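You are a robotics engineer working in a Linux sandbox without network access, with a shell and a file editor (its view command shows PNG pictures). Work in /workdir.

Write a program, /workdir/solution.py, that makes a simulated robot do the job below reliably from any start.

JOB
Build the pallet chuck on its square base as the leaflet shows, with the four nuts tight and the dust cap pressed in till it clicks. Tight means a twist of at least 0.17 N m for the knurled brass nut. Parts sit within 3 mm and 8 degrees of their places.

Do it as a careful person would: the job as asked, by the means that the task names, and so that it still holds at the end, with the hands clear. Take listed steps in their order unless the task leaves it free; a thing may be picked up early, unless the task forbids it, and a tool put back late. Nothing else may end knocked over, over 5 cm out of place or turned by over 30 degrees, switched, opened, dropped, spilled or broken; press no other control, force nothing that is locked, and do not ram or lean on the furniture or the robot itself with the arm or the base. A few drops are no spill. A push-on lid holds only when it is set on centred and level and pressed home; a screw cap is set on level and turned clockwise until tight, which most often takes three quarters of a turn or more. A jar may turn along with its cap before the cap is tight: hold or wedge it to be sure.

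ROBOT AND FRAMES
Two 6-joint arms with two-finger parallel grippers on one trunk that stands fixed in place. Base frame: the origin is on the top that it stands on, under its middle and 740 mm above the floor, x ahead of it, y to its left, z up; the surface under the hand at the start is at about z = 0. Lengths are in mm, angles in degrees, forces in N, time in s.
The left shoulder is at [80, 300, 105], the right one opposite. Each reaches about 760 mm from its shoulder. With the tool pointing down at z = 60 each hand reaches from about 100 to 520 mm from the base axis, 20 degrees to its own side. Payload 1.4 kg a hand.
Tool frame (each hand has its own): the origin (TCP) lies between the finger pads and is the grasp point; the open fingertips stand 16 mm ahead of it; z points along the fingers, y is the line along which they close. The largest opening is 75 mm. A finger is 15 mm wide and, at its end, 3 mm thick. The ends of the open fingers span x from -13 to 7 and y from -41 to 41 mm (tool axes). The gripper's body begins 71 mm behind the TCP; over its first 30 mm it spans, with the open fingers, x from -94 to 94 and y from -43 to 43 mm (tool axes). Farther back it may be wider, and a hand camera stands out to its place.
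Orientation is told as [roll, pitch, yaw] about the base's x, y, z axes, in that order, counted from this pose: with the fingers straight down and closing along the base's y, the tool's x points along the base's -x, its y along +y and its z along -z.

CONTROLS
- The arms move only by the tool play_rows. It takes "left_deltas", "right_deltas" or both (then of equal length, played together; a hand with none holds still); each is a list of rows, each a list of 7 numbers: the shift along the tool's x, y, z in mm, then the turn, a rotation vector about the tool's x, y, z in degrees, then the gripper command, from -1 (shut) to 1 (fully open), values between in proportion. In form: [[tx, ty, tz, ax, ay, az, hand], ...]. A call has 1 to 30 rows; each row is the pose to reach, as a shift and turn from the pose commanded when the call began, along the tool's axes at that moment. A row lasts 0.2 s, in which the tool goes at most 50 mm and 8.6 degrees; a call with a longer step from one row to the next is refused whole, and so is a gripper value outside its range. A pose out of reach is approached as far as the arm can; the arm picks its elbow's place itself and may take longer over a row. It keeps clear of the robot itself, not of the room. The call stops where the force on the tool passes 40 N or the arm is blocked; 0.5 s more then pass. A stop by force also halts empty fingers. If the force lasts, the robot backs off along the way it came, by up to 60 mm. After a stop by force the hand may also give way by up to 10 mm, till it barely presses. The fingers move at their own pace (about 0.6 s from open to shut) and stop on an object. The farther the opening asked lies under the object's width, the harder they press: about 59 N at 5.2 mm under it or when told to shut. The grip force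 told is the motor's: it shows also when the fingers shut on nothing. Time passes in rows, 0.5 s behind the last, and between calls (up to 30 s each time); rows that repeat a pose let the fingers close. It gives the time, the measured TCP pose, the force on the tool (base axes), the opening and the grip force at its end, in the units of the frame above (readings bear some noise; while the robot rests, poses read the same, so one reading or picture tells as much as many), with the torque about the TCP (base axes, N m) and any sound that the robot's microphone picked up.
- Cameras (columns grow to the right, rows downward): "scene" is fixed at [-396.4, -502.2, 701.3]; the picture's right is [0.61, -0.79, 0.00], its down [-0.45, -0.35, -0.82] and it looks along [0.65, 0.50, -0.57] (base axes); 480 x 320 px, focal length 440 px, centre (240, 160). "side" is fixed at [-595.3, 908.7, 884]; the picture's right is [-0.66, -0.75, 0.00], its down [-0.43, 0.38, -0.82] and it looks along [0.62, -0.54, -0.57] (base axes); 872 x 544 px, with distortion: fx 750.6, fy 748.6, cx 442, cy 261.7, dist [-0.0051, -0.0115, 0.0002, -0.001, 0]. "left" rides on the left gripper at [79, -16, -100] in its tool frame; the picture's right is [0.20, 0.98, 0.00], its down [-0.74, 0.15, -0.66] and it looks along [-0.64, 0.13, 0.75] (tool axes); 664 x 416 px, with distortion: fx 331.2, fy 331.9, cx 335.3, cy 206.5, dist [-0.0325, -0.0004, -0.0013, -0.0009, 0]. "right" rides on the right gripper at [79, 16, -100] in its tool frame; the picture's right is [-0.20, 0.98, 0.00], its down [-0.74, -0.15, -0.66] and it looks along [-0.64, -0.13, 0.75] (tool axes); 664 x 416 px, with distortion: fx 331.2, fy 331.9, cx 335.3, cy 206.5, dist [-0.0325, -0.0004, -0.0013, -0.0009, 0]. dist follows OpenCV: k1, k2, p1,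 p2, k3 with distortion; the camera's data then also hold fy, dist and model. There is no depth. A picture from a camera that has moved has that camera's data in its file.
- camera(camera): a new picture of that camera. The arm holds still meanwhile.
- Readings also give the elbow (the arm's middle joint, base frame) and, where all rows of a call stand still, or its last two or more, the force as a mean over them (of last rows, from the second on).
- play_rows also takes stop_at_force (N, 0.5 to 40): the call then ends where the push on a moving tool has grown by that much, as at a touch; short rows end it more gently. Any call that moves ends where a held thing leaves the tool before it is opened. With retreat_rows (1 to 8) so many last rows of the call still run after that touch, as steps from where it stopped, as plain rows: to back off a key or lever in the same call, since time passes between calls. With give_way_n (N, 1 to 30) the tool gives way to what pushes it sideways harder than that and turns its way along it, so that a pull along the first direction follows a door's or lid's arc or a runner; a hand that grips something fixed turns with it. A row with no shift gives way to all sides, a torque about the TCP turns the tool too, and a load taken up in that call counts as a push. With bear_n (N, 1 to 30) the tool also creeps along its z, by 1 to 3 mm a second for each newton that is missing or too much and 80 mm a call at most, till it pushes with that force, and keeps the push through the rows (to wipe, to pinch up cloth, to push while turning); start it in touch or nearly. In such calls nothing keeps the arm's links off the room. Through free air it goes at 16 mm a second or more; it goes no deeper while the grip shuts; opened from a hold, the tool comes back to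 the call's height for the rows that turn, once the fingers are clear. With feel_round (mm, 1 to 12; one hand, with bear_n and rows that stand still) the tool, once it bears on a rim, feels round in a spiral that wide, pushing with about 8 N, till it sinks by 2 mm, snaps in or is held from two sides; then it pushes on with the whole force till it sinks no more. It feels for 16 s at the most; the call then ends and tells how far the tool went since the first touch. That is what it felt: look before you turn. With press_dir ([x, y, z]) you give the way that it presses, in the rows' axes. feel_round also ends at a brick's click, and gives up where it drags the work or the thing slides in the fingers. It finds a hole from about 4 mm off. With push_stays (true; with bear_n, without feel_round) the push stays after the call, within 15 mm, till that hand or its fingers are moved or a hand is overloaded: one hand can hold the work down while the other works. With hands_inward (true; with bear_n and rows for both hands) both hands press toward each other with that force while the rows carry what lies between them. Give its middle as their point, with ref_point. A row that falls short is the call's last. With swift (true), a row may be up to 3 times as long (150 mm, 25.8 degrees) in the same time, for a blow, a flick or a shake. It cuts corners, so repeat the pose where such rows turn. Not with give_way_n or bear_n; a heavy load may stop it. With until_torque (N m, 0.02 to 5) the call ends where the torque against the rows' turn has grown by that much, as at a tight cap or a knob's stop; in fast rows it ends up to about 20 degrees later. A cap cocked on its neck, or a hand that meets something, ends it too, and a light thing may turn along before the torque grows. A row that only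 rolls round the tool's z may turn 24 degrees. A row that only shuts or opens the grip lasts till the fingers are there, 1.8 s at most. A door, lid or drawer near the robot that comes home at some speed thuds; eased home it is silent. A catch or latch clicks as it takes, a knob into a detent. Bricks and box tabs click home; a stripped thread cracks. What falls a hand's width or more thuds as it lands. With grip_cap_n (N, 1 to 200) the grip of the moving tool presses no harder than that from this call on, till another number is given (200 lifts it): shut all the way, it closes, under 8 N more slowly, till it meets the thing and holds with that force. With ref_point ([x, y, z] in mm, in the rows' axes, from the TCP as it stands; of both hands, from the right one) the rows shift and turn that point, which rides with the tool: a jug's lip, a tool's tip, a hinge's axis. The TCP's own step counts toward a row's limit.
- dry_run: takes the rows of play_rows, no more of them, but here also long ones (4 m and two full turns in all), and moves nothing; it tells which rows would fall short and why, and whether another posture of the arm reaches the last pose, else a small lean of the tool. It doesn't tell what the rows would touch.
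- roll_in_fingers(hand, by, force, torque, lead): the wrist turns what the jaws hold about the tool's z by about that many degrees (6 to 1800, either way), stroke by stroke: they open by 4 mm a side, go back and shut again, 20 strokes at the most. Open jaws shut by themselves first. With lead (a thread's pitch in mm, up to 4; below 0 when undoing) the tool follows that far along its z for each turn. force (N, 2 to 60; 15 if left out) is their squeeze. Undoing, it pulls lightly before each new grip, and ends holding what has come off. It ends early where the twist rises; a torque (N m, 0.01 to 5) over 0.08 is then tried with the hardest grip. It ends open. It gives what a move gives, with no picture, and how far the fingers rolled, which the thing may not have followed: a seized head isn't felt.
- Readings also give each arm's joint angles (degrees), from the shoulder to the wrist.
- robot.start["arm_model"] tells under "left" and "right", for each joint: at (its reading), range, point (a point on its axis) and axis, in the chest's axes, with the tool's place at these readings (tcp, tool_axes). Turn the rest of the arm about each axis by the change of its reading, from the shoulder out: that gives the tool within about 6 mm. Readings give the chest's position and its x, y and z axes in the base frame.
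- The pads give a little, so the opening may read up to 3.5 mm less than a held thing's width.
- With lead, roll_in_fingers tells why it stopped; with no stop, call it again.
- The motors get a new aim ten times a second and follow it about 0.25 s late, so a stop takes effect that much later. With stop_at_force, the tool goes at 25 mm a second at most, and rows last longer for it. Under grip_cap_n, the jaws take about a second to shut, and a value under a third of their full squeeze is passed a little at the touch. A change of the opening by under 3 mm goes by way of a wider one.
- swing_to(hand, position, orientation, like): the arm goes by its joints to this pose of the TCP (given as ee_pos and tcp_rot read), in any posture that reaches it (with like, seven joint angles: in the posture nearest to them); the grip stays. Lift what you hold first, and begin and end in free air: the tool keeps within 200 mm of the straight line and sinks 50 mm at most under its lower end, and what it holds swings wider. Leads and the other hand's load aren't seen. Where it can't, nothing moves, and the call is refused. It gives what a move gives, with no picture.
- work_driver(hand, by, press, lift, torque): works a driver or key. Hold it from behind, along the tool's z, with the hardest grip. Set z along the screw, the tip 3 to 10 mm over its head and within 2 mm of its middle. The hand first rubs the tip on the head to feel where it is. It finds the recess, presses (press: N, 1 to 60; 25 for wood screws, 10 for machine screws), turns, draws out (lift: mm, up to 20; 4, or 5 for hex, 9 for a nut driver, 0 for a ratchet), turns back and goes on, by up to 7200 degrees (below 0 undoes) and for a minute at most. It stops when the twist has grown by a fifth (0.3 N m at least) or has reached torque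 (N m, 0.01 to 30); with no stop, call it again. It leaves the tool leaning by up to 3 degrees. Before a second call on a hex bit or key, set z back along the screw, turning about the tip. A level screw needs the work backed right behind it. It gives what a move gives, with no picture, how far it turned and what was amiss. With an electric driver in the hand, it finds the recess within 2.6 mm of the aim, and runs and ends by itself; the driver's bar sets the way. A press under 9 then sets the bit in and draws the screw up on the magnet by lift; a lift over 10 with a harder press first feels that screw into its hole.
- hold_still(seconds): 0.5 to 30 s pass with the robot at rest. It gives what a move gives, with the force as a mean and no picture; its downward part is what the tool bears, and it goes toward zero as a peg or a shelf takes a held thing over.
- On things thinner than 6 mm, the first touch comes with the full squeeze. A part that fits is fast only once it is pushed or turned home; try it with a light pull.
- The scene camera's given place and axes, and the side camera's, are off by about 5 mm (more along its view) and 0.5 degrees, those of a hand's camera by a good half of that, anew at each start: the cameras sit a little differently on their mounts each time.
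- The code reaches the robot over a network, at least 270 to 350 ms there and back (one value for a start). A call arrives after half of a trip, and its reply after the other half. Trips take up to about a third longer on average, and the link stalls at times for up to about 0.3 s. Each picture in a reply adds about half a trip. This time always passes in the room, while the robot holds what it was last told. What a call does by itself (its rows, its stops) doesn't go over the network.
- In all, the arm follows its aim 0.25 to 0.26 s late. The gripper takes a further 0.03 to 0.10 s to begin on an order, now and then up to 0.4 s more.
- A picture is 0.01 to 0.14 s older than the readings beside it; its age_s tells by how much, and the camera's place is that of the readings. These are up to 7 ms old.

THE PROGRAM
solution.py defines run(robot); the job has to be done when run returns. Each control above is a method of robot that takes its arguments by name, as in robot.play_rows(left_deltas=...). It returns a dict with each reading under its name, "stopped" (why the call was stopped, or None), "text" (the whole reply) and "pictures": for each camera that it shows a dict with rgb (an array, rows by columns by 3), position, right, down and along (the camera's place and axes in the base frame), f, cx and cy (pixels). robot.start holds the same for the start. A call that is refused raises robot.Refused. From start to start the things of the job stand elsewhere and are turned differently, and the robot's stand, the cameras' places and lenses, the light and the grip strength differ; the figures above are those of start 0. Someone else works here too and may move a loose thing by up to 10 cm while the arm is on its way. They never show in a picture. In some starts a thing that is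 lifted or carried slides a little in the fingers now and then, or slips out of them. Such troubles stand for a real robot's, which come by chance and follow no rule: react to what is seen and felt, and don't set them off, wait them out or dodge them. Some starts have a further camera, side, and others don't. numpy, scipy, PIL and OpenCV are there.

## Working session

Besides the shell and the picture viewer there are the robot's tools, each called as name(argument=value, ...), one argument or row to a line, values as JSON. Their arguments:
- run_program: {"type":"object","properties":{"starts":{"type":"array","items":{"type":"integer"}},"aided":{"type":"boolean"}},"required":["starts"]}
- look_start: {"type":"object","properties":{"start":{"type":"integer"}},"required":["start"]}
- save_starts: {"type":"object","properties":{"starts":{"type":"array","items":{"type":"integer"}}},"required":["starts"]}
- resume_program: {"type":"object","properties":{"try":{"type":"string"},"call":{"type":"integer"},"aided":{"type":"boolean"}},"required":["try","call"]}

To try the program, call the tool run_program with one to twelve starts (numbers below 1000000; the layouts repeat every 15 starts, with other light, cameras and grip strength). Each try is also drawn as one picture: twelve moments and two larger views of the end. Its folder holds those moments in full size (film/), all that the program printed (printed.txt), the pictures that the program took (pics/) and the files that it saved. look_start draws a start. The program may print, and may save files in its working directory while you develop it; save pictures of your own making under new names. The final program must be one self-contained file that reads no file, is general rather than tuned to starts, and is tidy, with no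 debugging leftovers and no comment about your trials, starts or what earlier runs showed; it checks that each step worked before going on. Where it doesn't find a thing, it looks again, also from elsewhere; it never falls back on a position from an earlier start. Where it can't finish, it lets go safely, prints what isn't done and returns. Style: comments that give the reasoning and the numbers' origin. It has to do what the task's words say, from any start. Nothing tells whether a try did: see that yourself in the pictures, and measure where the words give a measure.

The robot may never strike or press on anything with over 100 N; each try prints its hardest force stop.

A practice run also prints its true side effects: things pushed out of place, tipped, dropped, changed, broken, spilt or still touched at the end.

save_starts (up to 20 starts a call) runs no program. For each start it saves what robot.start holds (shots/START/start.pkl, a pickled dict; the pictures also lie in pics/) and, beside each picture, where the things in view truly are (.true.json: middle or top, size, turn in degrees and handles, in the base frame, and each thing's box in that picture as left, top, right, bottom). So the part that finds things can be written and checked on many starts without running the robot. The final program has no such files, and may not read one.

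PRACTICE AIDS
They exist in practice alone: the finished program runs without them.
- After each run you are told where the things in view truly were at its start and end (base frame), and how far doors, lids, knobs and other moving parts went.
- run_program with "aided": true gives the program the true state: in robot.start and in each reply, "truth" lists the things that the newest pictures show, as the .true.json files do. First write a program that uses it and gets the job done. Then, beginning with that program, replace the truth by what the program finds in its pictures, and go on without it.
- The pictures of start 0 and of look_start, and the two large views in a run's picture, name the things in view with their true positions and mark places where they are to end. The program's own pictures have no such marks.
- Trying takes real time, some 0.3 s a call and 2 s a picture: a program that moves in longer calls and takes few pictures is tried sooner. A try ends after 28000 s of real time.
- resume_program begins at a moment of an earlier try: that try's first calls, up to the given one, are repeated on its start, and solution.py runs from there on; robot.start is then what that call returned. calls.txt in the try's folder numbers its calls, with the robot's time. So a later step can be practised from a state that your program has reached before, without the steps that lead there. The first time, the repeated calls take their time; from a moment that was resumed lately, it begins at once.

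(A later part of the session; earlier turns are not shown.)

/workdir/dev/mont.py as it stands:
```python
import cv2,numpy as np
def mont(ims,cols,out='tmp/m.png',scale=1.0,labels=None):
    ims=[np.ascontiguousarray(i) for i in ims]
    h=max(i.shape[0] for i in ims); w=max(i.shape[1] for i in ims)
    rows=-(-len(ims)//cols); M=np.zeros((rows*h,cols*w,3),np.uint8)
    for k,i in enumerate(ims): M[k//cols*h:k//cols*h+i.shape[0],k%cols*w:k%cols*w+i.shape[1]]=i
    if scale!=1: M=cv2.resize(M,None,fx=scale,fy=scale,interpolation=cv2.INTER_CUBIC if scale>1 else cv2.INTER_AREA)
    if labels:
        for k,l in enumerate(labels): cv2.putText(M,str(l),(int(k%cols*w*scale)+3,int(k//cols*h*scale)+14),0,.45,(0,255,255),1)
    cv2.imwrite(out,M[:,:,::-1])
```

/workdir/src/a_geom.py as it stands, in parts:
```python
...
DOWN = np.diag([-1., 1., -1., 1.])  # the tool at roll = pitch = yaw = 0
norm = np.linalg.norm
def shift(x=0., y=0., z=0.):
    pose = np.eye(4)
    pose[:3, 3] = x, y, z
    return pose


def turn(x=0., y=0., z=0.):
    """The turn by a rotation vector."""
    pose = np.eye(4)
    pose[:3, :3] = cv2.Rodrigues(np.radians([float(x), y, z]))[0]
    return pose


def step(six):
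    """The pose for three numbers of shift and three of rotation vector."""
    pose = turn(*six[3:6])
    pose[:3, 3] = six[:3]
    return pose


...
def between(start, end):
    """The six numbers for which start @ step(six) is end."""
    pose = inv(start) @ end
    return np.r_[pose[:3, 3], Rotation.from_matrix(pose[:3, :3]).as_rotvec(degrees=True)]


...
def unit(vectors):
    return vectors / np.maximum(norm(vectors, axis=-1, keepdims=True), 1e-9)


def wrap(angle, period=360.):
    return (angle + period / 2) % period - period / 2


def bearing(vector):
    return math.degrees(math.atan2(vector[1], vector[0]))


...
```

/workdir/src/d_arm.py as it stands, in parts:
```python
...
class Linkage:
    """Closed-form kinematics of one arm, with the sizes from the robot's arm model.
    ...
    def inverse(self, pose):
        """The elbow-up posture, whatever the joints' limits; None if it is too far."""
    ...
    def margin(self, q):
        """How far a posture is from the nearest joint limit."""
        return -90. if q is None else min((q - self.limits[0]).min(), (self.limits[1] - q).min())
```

```bash
cd /workdir && python -c "
import pickle,sys
sys.path.insert(0,'dev')
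from mont import mont
log=pickle.load(open('runs/004_start0/log.pkl','rb'))
ims=[l['c']['pictures'][l['h']]['rgb'][::-1,::-1] for l in log]
mont(ims[:12],3,'tmp/m.png',1.0,[str(i)+' '+str(l['tag']) for i,l in enumerate(log)][:12])
mont(ims[12:],3,'tmp/m2.png',1.0,[str(i)+' '+str(l['tag']) for i,l in enumerate(log)][12:])
"; ls runs/003_start0 runs/003_start0/pics
```

```text
runs/003_start0:
calls.txt
film
film.png
pics
printed.txt
solution.py

runs/003_start0/pics:
000_left.json
000_left.png
000_right.json
000_right.png
000_scene.json
000_scene.png
000_side.json
000_side.png
003_left.json
003_left.png
006_left.json
006_left.png
008_left.json
008_left.png
010_left.json
010_left.png
013_left.json
013_left.png
015_left.json
015_left.png
017_left.json
017_left.png
020_left.json
020_left.png
022_left.json
022_left.png
024_left.json
024_left.png
027_left.json
027_left.png
029_left.json
029_left.png
```

View /workdir/tmp/m.png

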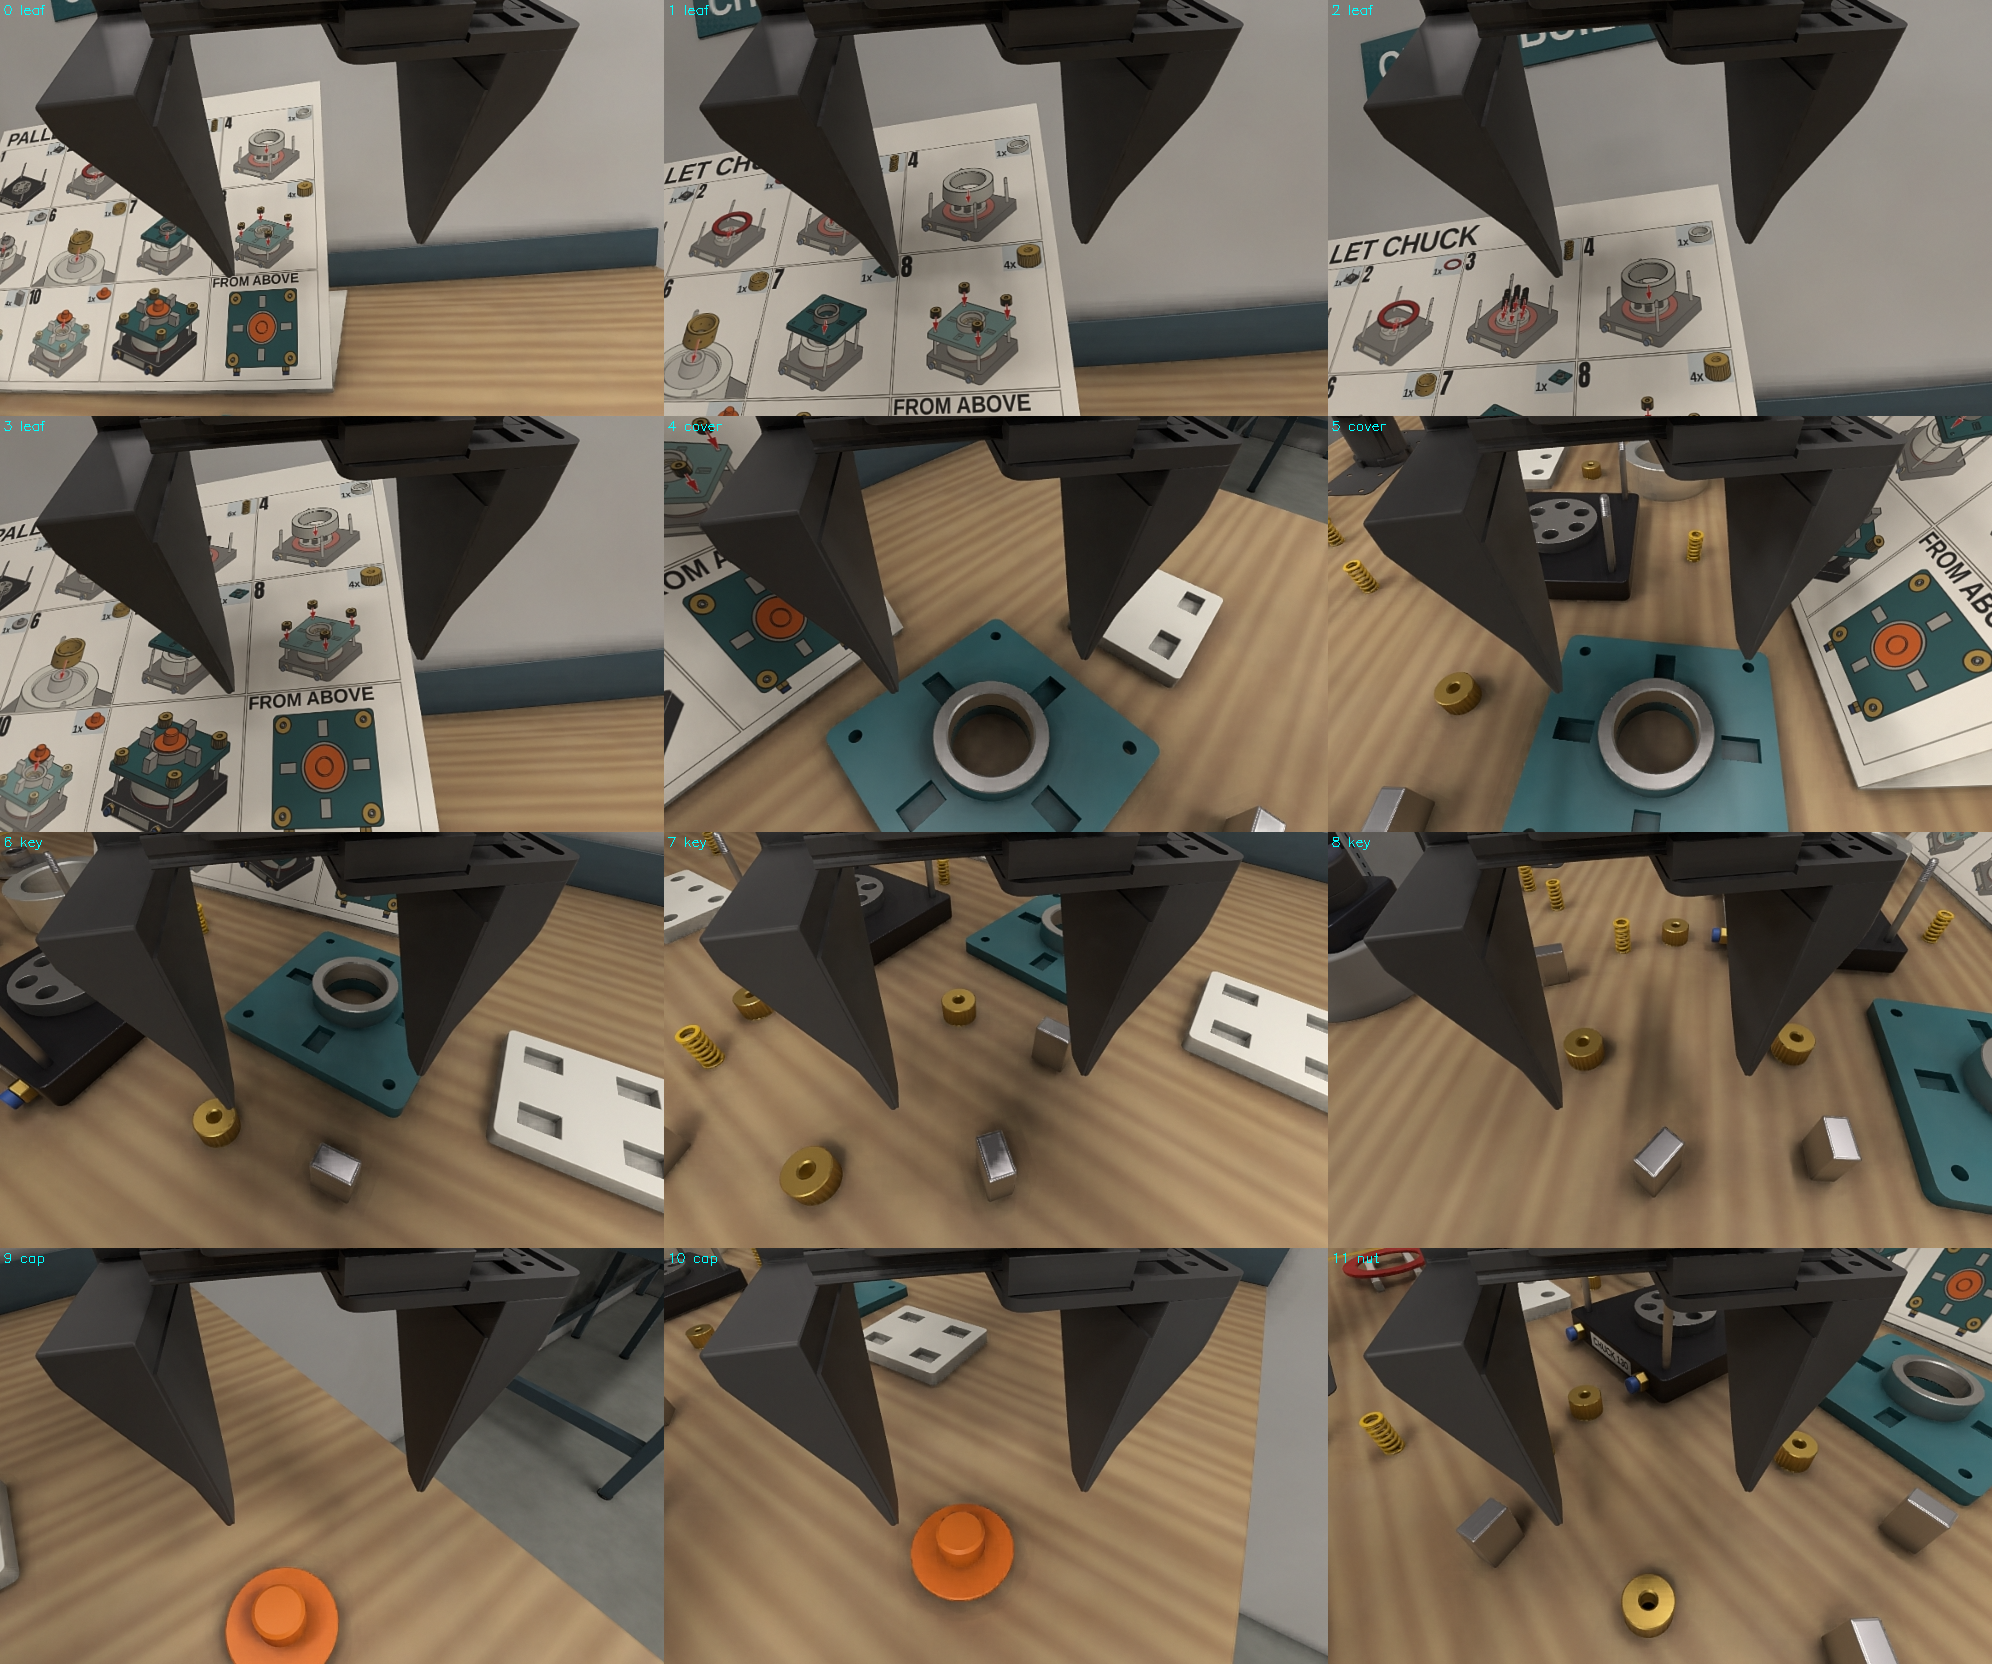

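View /workdir/tmp/m2.png

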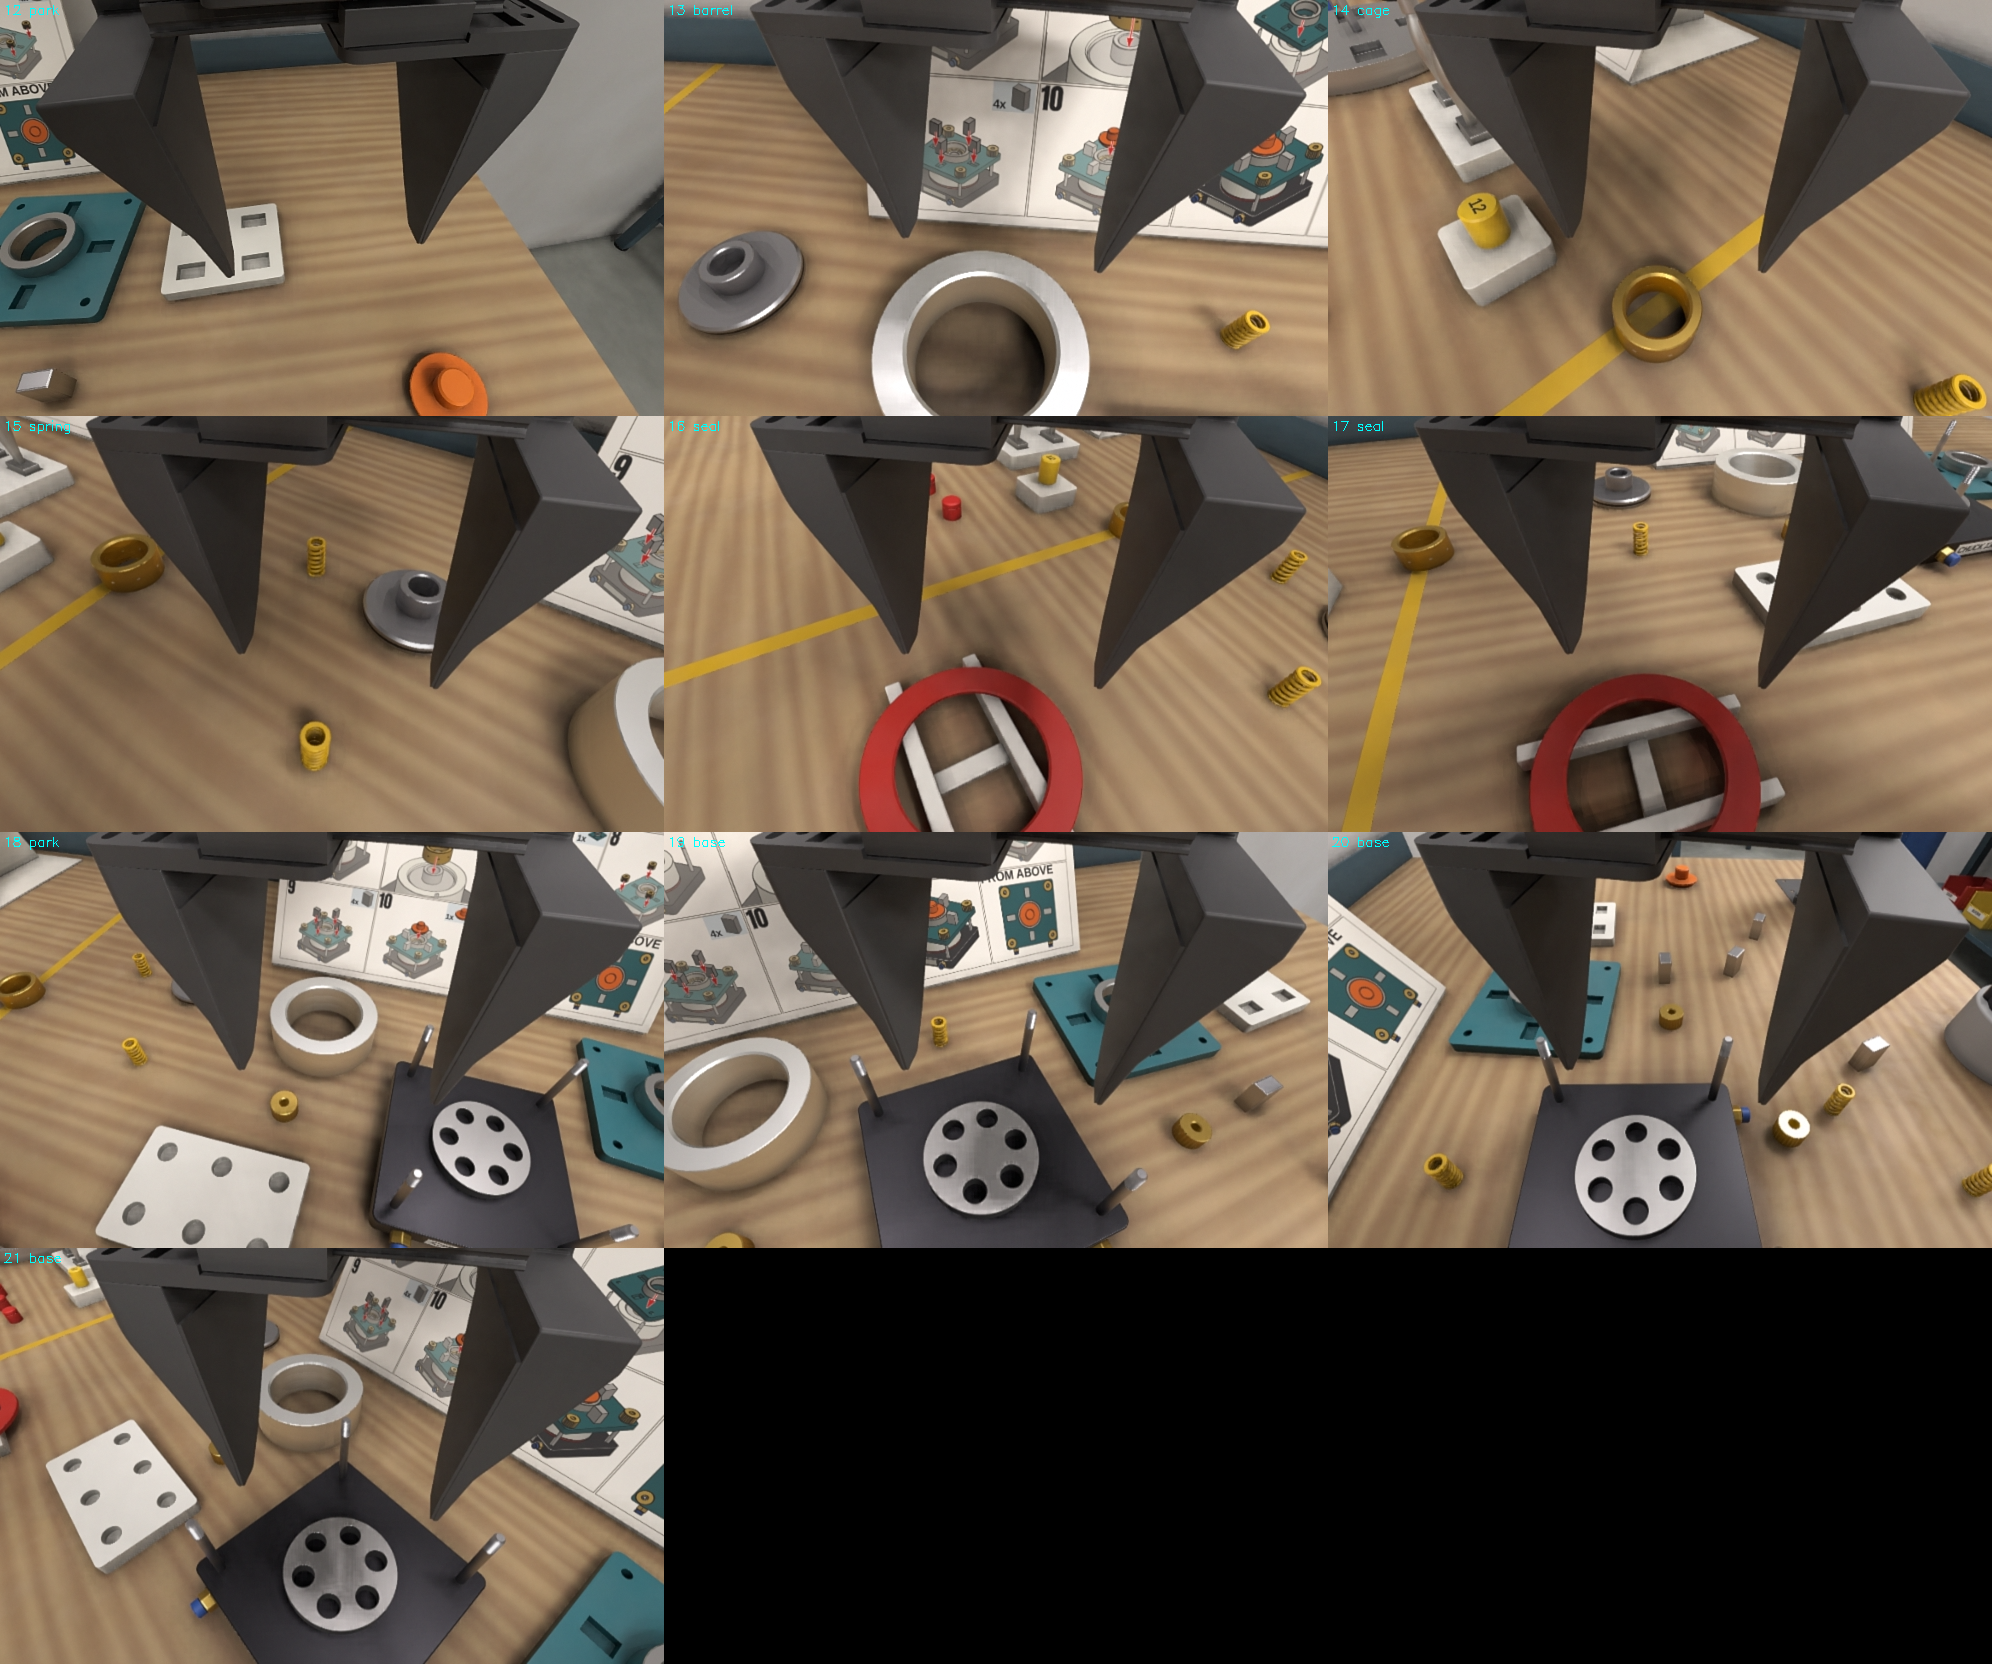

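```bash
cd /workdir && cat > tmp/k.py <<'E'
import pickle
exec(open('src/a_geom.py').read()+open('src/d_arm.py').read())
np.set_printoptions(suppress=True,precision=1,linewidth=200)
s=pickle.load(open('shots/0/start.pkl','rb'))
L=Linkage(s['arm_model']['left'],s['chest position'])
print(L.limits,L.links,L.hand[:3,3],L.foot)
for t in (0,5,10,15,20,30):
  print('tilt',t,end=': ')
  for z in (15,50,85,110,130,150,170):
    ok=[r for r in range(0,750,5) if L.margin(L.inverse(shift(60+r,300,z)@turn(y=-t)@DOWN))>0]
    print(z,(ok[0],ok[-1]) if ok else None,end=' ')
  print()
for z in (15,85,130):
  print(z,[ (r,L.inverse(shift(60+r,300,z)@DOWN)[3].round()) for r in range(100,550,50)])
st,log,steps=pickle.load(open('runs/005_start1/log.pkl','rb'))
for k in range(3):
  print(k,' '.join('%.1f:%.1f'%(x[1],x[3][k]) for x in steps if x[0]==k))
print(log[5]['r']['text'])
p=s['pictures']['left'];print({k:v for k,v in p.items() if k!='rgb'})
print(s['left_ee_pos'],s['left_tcp_rot'])
E
python tmp/k.py | sed 's/np.float64//g'
```

```text
[[-173.  -88.  -88. -178.  -88. -118.]
 [ 148.  118.   85.   -2.   88.  118.]] [105.  +20.j 264.1  -0.j  59.9+245.j -74.   +0.j] [ -44.    -0.  -166.3] [ 59.9 299.9   0. ]
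tilt 0: 15 (0, 465) 50 (0, 450) 85 (20, 425) 110 (45, 400) 130 (70, 375) 150 (105, 345) 170 (155, 295) 
tilt 5: 15 (0, 490) 50 (5, 475) 85 (25, 455) 110 (45, 435) 130 (65, 415) 150 (90, 390) 170 (120, 355) 
tilt 10: 15 (0, 510) 50 (10, 495) 85 (25, 480) 110 (40, 465) 130 (60, 445) 150 (80, 425) 170 (105, 400) 
tilt 15: 15 (5, 530) 50 (15, 520) 85 (25, 500) 110 (40, 490) 130 (55, 475) 150 (70, 460) 170 (90, 440) 
tilt 20: 15 (20, 550) 50 (20, 540) 85 (30, 525) 110 (40, 510) 130 (50, 500) 150 (65, 490) 170 (80, 470) 
tilt 30: 15 (55, 595) 50 (50, 585) 85 (50, 570) 110 (50, 560) 130 (50, 550) 150 (50, 535) 170 (60, 525) Traceback (most recent call last):
  File "/workdir/tmp/k.py", line 14, in <module>
    print(z,[ (r,L.inverse(shift(60+r,300,z)@DOWN)[3].round()) for r in range(100,550,50)])
                 ~~~~~~~~~~~~~~~~~~~~~~~~~~~~~~~~~^^^
TypeError: 'NoneType' object is not subscriptable
```

```bash
cd /workdir && sed -i 's/range(100,550,50)/range(100,500,50)/' tmp/k.py && python tmp/k.py | sed 's/np.float64//g' | tail -n +9
```

```text
15 [(100, (-34.0)), (150, (-39.0)), (200, (-41.0)), (250, (-40.0)), (300, (-36.0)), (350, (-32.0)), (400, (-24.0)), (450, (-12.0))]Traceback (most recent call last):
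  File "/workdir/tmp/k.py", line 14, in <module>
    print(z,[ (r,L.inverse(shift(60+r,300,z)@DOWN)[3].round()) for r in range(100,500,50)])
                 ~~~~~~~~~~~~~~~~~~~~~~~~~~~~~~~~~^^^
TypeError: 'NoneType' object is not subscriptable
```

```bash
cd /workdir && sed -i 's/range(100,500,50)/range(100,380,50)/' tmp/k.py && python tmp/k.py | sed 's/np.float64//g' | tail -n +9
```

```text
15 [(100, (-34.0)), (150, (-39.0)), (200, (-41.0)), (250, (-40.0)), (300, (-36.0)), (350, (-32.0))]
85 [(100, (-16.0)), (150, (-21.0)), (200, (-23.0)), (250, (-23.0)), (300, (-21.0)), (350, (-17.0))]
130 [(100, (-6.0)), (150, (-11.0)), (200, (-13.0)), (250, (-13.0)), (300, (-11.0)), (350, (-6.0))]
0 0.0:0.9 0.5:0.9 1.0:1.0 1.5:1.1 2.0:0.8 2.5:0.9 3.0:2.3 3.5:2.3 4.0:3.2 3.5:3.5 3.0:3.5 2.5:3.5 2.0:2.1 1.5:1.9 1.0:1.5 0.5:0.7 0.0:0.5 -0.5:-0.4 -1.0:-0.3 -1.5:-1.2 -2.0:-1.2 -2.5:-1.2 -3.0:-2.0 -3.5:-3.2 -4.0:-3.2 0.0:-0.5 10.0:8.7 0.0:1.1 -10.0:-10.1 0.0:-0.9
1 0.0:0.7 0.5:1.3 1.0:1.1 1.5:1.0 2.0:2.1 2.5:2.0 3.0:3.7 3.5:3.7 4.0:4.8 3.5:4.4 3.0:4.4 2.5:4.0 2.0:3.5 1.5:2.8 1.0:2.1 0.5:1.4 0.0:1.5 -0.5:1.4 -1.0:0.9 -1.5:0.1 -2.0:0.1 -2.5:-0.7 -3.0:-0.6 -3.5:-1.6 -4.0:-2.3 0.0:0.6 10.0:10.0 0.0:0.7 -10.0:-9.5 0.0:-1.0
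2 0.0:-0.3 0.5:-0.1 1.0:-0.1 1.5:1.4 2.0:1.5 2.5:1.6 3.0:2.5 3.5:3.2 4.0:3.7 3.5:3.6 3.0:3.4 2.5:3.4 2.0:2.0 1.5:1.8 1.0:1.1 0.5:1.0 0.0:0.9 -0.5:-0.4 -1.0:-0.4 -1.5:-1.3 -2.0:-1.3 -2.5:-2.1 -3.0:-3.2 -3.5:-3.2 -4.0:-3.2 0.0:-0.7 10.0:8.9 0.0:0.6 -10.0:-9.6 0.0:-0.9
time: 11.3
left_ee_pos: [250.4, 460.5, 165.0]
left_tcp_rot: [0.2, 0.1, 40.1]
left_wrist_force: [-0.1, -1.7, -1.9]
left_moment: [0.01, -0.04, 0.04]
left_gripper_width: 0.0
left_grasp_force: 45.9
left_joint angles: [-40.0, 5.2, 0.0, 90.1, 84.8, 90.2, 0.1]
left_elbow: [95.0, 325.9, 366.8]
right_ee_pos: [398.3, -296.3, 117.9]
right_tcp_rot: [0.3, 1.7, 0.1]
right_wrist_force: [-0.3, -0.9, 0.1]
right_moment: [-0.04, 0.01, 0.02]
right_gripper_width: 74.9
right_grasp_force: 0.1
right_joint angles: [0.5, 26.5, 0.0, 73.7, 81.5, 89.7, 0.3]
right_elbow: [199.2, -297.1, 340.6]
chest position: [-0.1, -0.1, 104.9]
chest axes: [[1.0, 0.0, 0.0], [0.0, 1.0, 0.0], [0.0, 0.0, 1.0]]
{'position': array([321.4, 281.5, 216.1]), 'right': array([-0.2,  1. ,  0. ]), 'down': array([0.8, 0.2, 0.6]), 'along': array([ 0.6,  0.1, -0.8]), 'f': 331.2, 'cx': 335.3, 'cy': 206.5, 'fy': 331.9, 'dist': array([-0., -0., -0., -0.,  0.]), 'model': 'radial', 'age_s': 0.042}
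[397.3, 296.9, 113.4] [-0.2, 1.3, 0.0]
```

```bash
cd /workdir && cat > dev/e2.py <<'E'

import pickle
class Arm0:
    def __init__(s, robot, name):
        s.robot, s.name, s.side = robot, name, 1 if name == 'left' else -1
        s.linkage = Linkage(robot.start['arm_model'][name], robot.start['chest position'])
        s.reply = robot.start; s.aim = s.read(); s.opening = 75.
    def read(s):
        pose = shift(*s.reply[s.name + '_ee_pos'])
        pose[:3, :3] = Rotation.from_euler('xyz', s.reply[s.name + '_tcp_rot'], degrees=True).as_matrix()
        return pose @ DOWN
    def polar(s, pose):
        x, y, z = pose[:3, 3] - s.linkage.foot
        az = bearing((x, y)); rest = (turn(z=-az) @ pose @ DOWN)[:3, :3]
        return np.r_[az, math.hypot(x, y), z, Rotation.from_matrix(rest).as_euler('YXZ', degrees=True)]
    def at(s, az, r, z, pitch, lean, roll):
        for more in np.arange(0, 60, .5):
            T = shift(*s.linkage.foot) @ turn(z=az) @ shift(r, 0, z) @ turn(y=pitch - more) @ turn(x=lean) @ turn(z=roll) @ DOWN
            q = s.linkage.inverse(T)
            if s.linkage.margin(q) > 1 and q[2] > -60: return T
    def play(s, poses, **kw):
        for k in range(0, len(poses), 20):
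            rows = [[*map(float, between(s.aim, p)), s.opening / 37.5 - 1] for p in poses[k:k + 20]]
            s.reply = s.robot.play_rows(**{s.name + '_deltas': rows}, **kw)
            s.aim = poses[k:k + 20][-1]
            if s.reply['stopped'] or 'reach' in s.reply['text']: print('!!', s.reply['stopped'], s.reply['text'][:200])
    def travel(s, end):
        a, b = s.polar(s.aim), s.polar(end)
        fine = [s.at(*(a + (b - a) * t)) for t in np.linspace(0, 1, 200)[1:-1]] + [end]
        if any(p is None for p in fine): return False
        poses = [s.aim]
        for p, nxt in zip(fine, fine[1:]):
            d = between(poses[-1], nxt)
            if norm(d[:3]) > 45 or norm(d[3:]) > 8: poses.append(p)
        s.play(poses[1:] + [end] * 3); return True
def run(robot):
    A = {h: Arm0(robot, h) for h in ('left', 'right')}
    log, tests = [], []
    rng = np.random.default_rng(1)
    B = [t for t in robot.start['truth'] if 'base' in t['name']][0]
    def snap(a, tag):
        c = robot.camera(camera=a.name); log.append(dict(tag=tag, h=a.name, r=a.reply, c=c, aim=a.aim))
    for a in A.values():
        a.travel(a.at(0, 320, 170, 0, 0, 0)); a.travel(a.at(30 * a.side, 200, 170, 0, 0, 0)); snap(a, 'open')
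    for a in A.values():
        a.opening = 2.
        for az, r, roll in ((40,150,0),(40,250,60),(20,350,60),(20,350,0),(0,350,100),(-20,350,100),(-70,300,0),(-20,300,-100),(-10,350,-100)):
            a.travel(a.at(az * a.side, r, 170, 0, 0, roll * a.side)); snap(a, 'survey')
        c = np.array(B['centre'][:2]); d = c - a.linkage.foot[:2]; az = bearing(d)
        for dy, back, lean in ((-90, 40, 10), (-45, 90, -10), (0, 30, 0), (0, 150, 0), (45, 90, 10), (90, 40, -10)):
            yaw = az + dy * a.side
            p = d - back * turn(z=yaw)[:2, 0]; r = min(norm(p), 400); p = unit(p) * r
            roll = np.clip(wrap(bearing(d - p) - bearing(p)), -100, 100)
            T = a.at(bearing(p), r, 160, 0, lean, roll)
            if T is not None and a.travel(T): snap(a, 'base')
        a.travel(a.at(10 * a.side, 330, 160, 0, 0, 0))
        T0 = a.at(10 * a.side, 350, 120, 0, 0, 0)
        if norm(T0[:2, 3] - c) > 200:
            a.travel(T0)
            for mode in ('plain', 'hold', 'dither', 'back'):
                for rep in range(2):
                    T = shift(*rng.uniform(-12, 0, 3)) @ T0; a.play([T]); E = [a.read()[:3, 3] - T[:3, 3]]
                    for k in range(5):
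                        aim = shift(*-E[-1] * (mode != 'hold')) @ a.aim
                        if mode == 'plain': a.play([aim] * 2)
                        if mode == 'hold': a.play([aim] * 3)
                        if mode == 'dither': a.play([shift(*np.array([1, 1, .7]) * v) @ aim for v in (2.5, -2, 1.6, -1.3, 1, -.7, .4, 0, 0)])
                        if mode == 'back': a.play([shift(*np.array([-1, 1, 1]) * v) @ aim for v in (3, 3, 2, 1, .5, 0, 0)])
                        E.append(a.read()[:3, 3] - T[:3, 3])
                    tests.append((a.name, mode, np.array(E)))
            a.travel(a.at(10 * a.side, 300, 170, 0, 0, 0))
        a.travel(a.at(30 * a.side, 200, 170, 0, 0, 0))
    pickle.dump((robot.start, log, tests), open('log.pkl', 'wb'))
E
cat src/a_geom.py src/d_arm.py dev/e2.py > solution.py
cat > tmp/fake.py <<'E'
import pickle,sys
sys.path.insert(0,'.')
import solution as S
class R:
    start=pickle.load(open('runs/005_start1/log.pkl','rb'))[0]
    def play_rows(s,**k):
        rows=list(k.values())[0];P=[S.np.eye(4)]+[S.step(r) for r in rows]
        for a,b in zip(P,P[1:]):
            d=S.between(a,b); assert S.norm(d[:3])<=50 and S.norm(d[3:])<=8.6,d
        return s.start
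    def camera(s,**k): return {}
import os;os.chdir('tmp');S.run(R());print('ok')
E
time python tmp/fake.py
```

```text
Traceback (most recent call last):
  File "/workdir/tmp/fake.py", line 12, in <module>
    import os;os.chdir('tmp');S.run(R());print('ok')
                              ~~~~~^^^^^
  File "/workdir/solution.py", line 224, in run
    if mode == 'plain': a.play([aim] * 2)
                        ~~~~~~^^^^^^^^^^^
  File "/workdir/solution.py", line 183, in play
    s.reply = s.robot.play_rows(**{s.name + '_deltas': rows}, **kw)
              ~~~~~~~~~~~~~~~~~^^^^^^^^^^^^^^^^^^^^^^^^^^^^^^^^^^^^
  File "/workdir/tmp/fake.py", line 9, in play_rows
    d=S.between(a,b); assert S.norm(d[:3])<=50 and S.norm(d[3:])<=8.6,d
                             ^^^^^^^^^^^^^^^^^^^^^^^^^^^^^^^^^^^^^^^^
AssertionError: [-11.9921774   61.53485957  -0.82991535   0.           0.
   0.        ]

real	0m0.889s
user	0m1.037s
sys	0m0.048s
```

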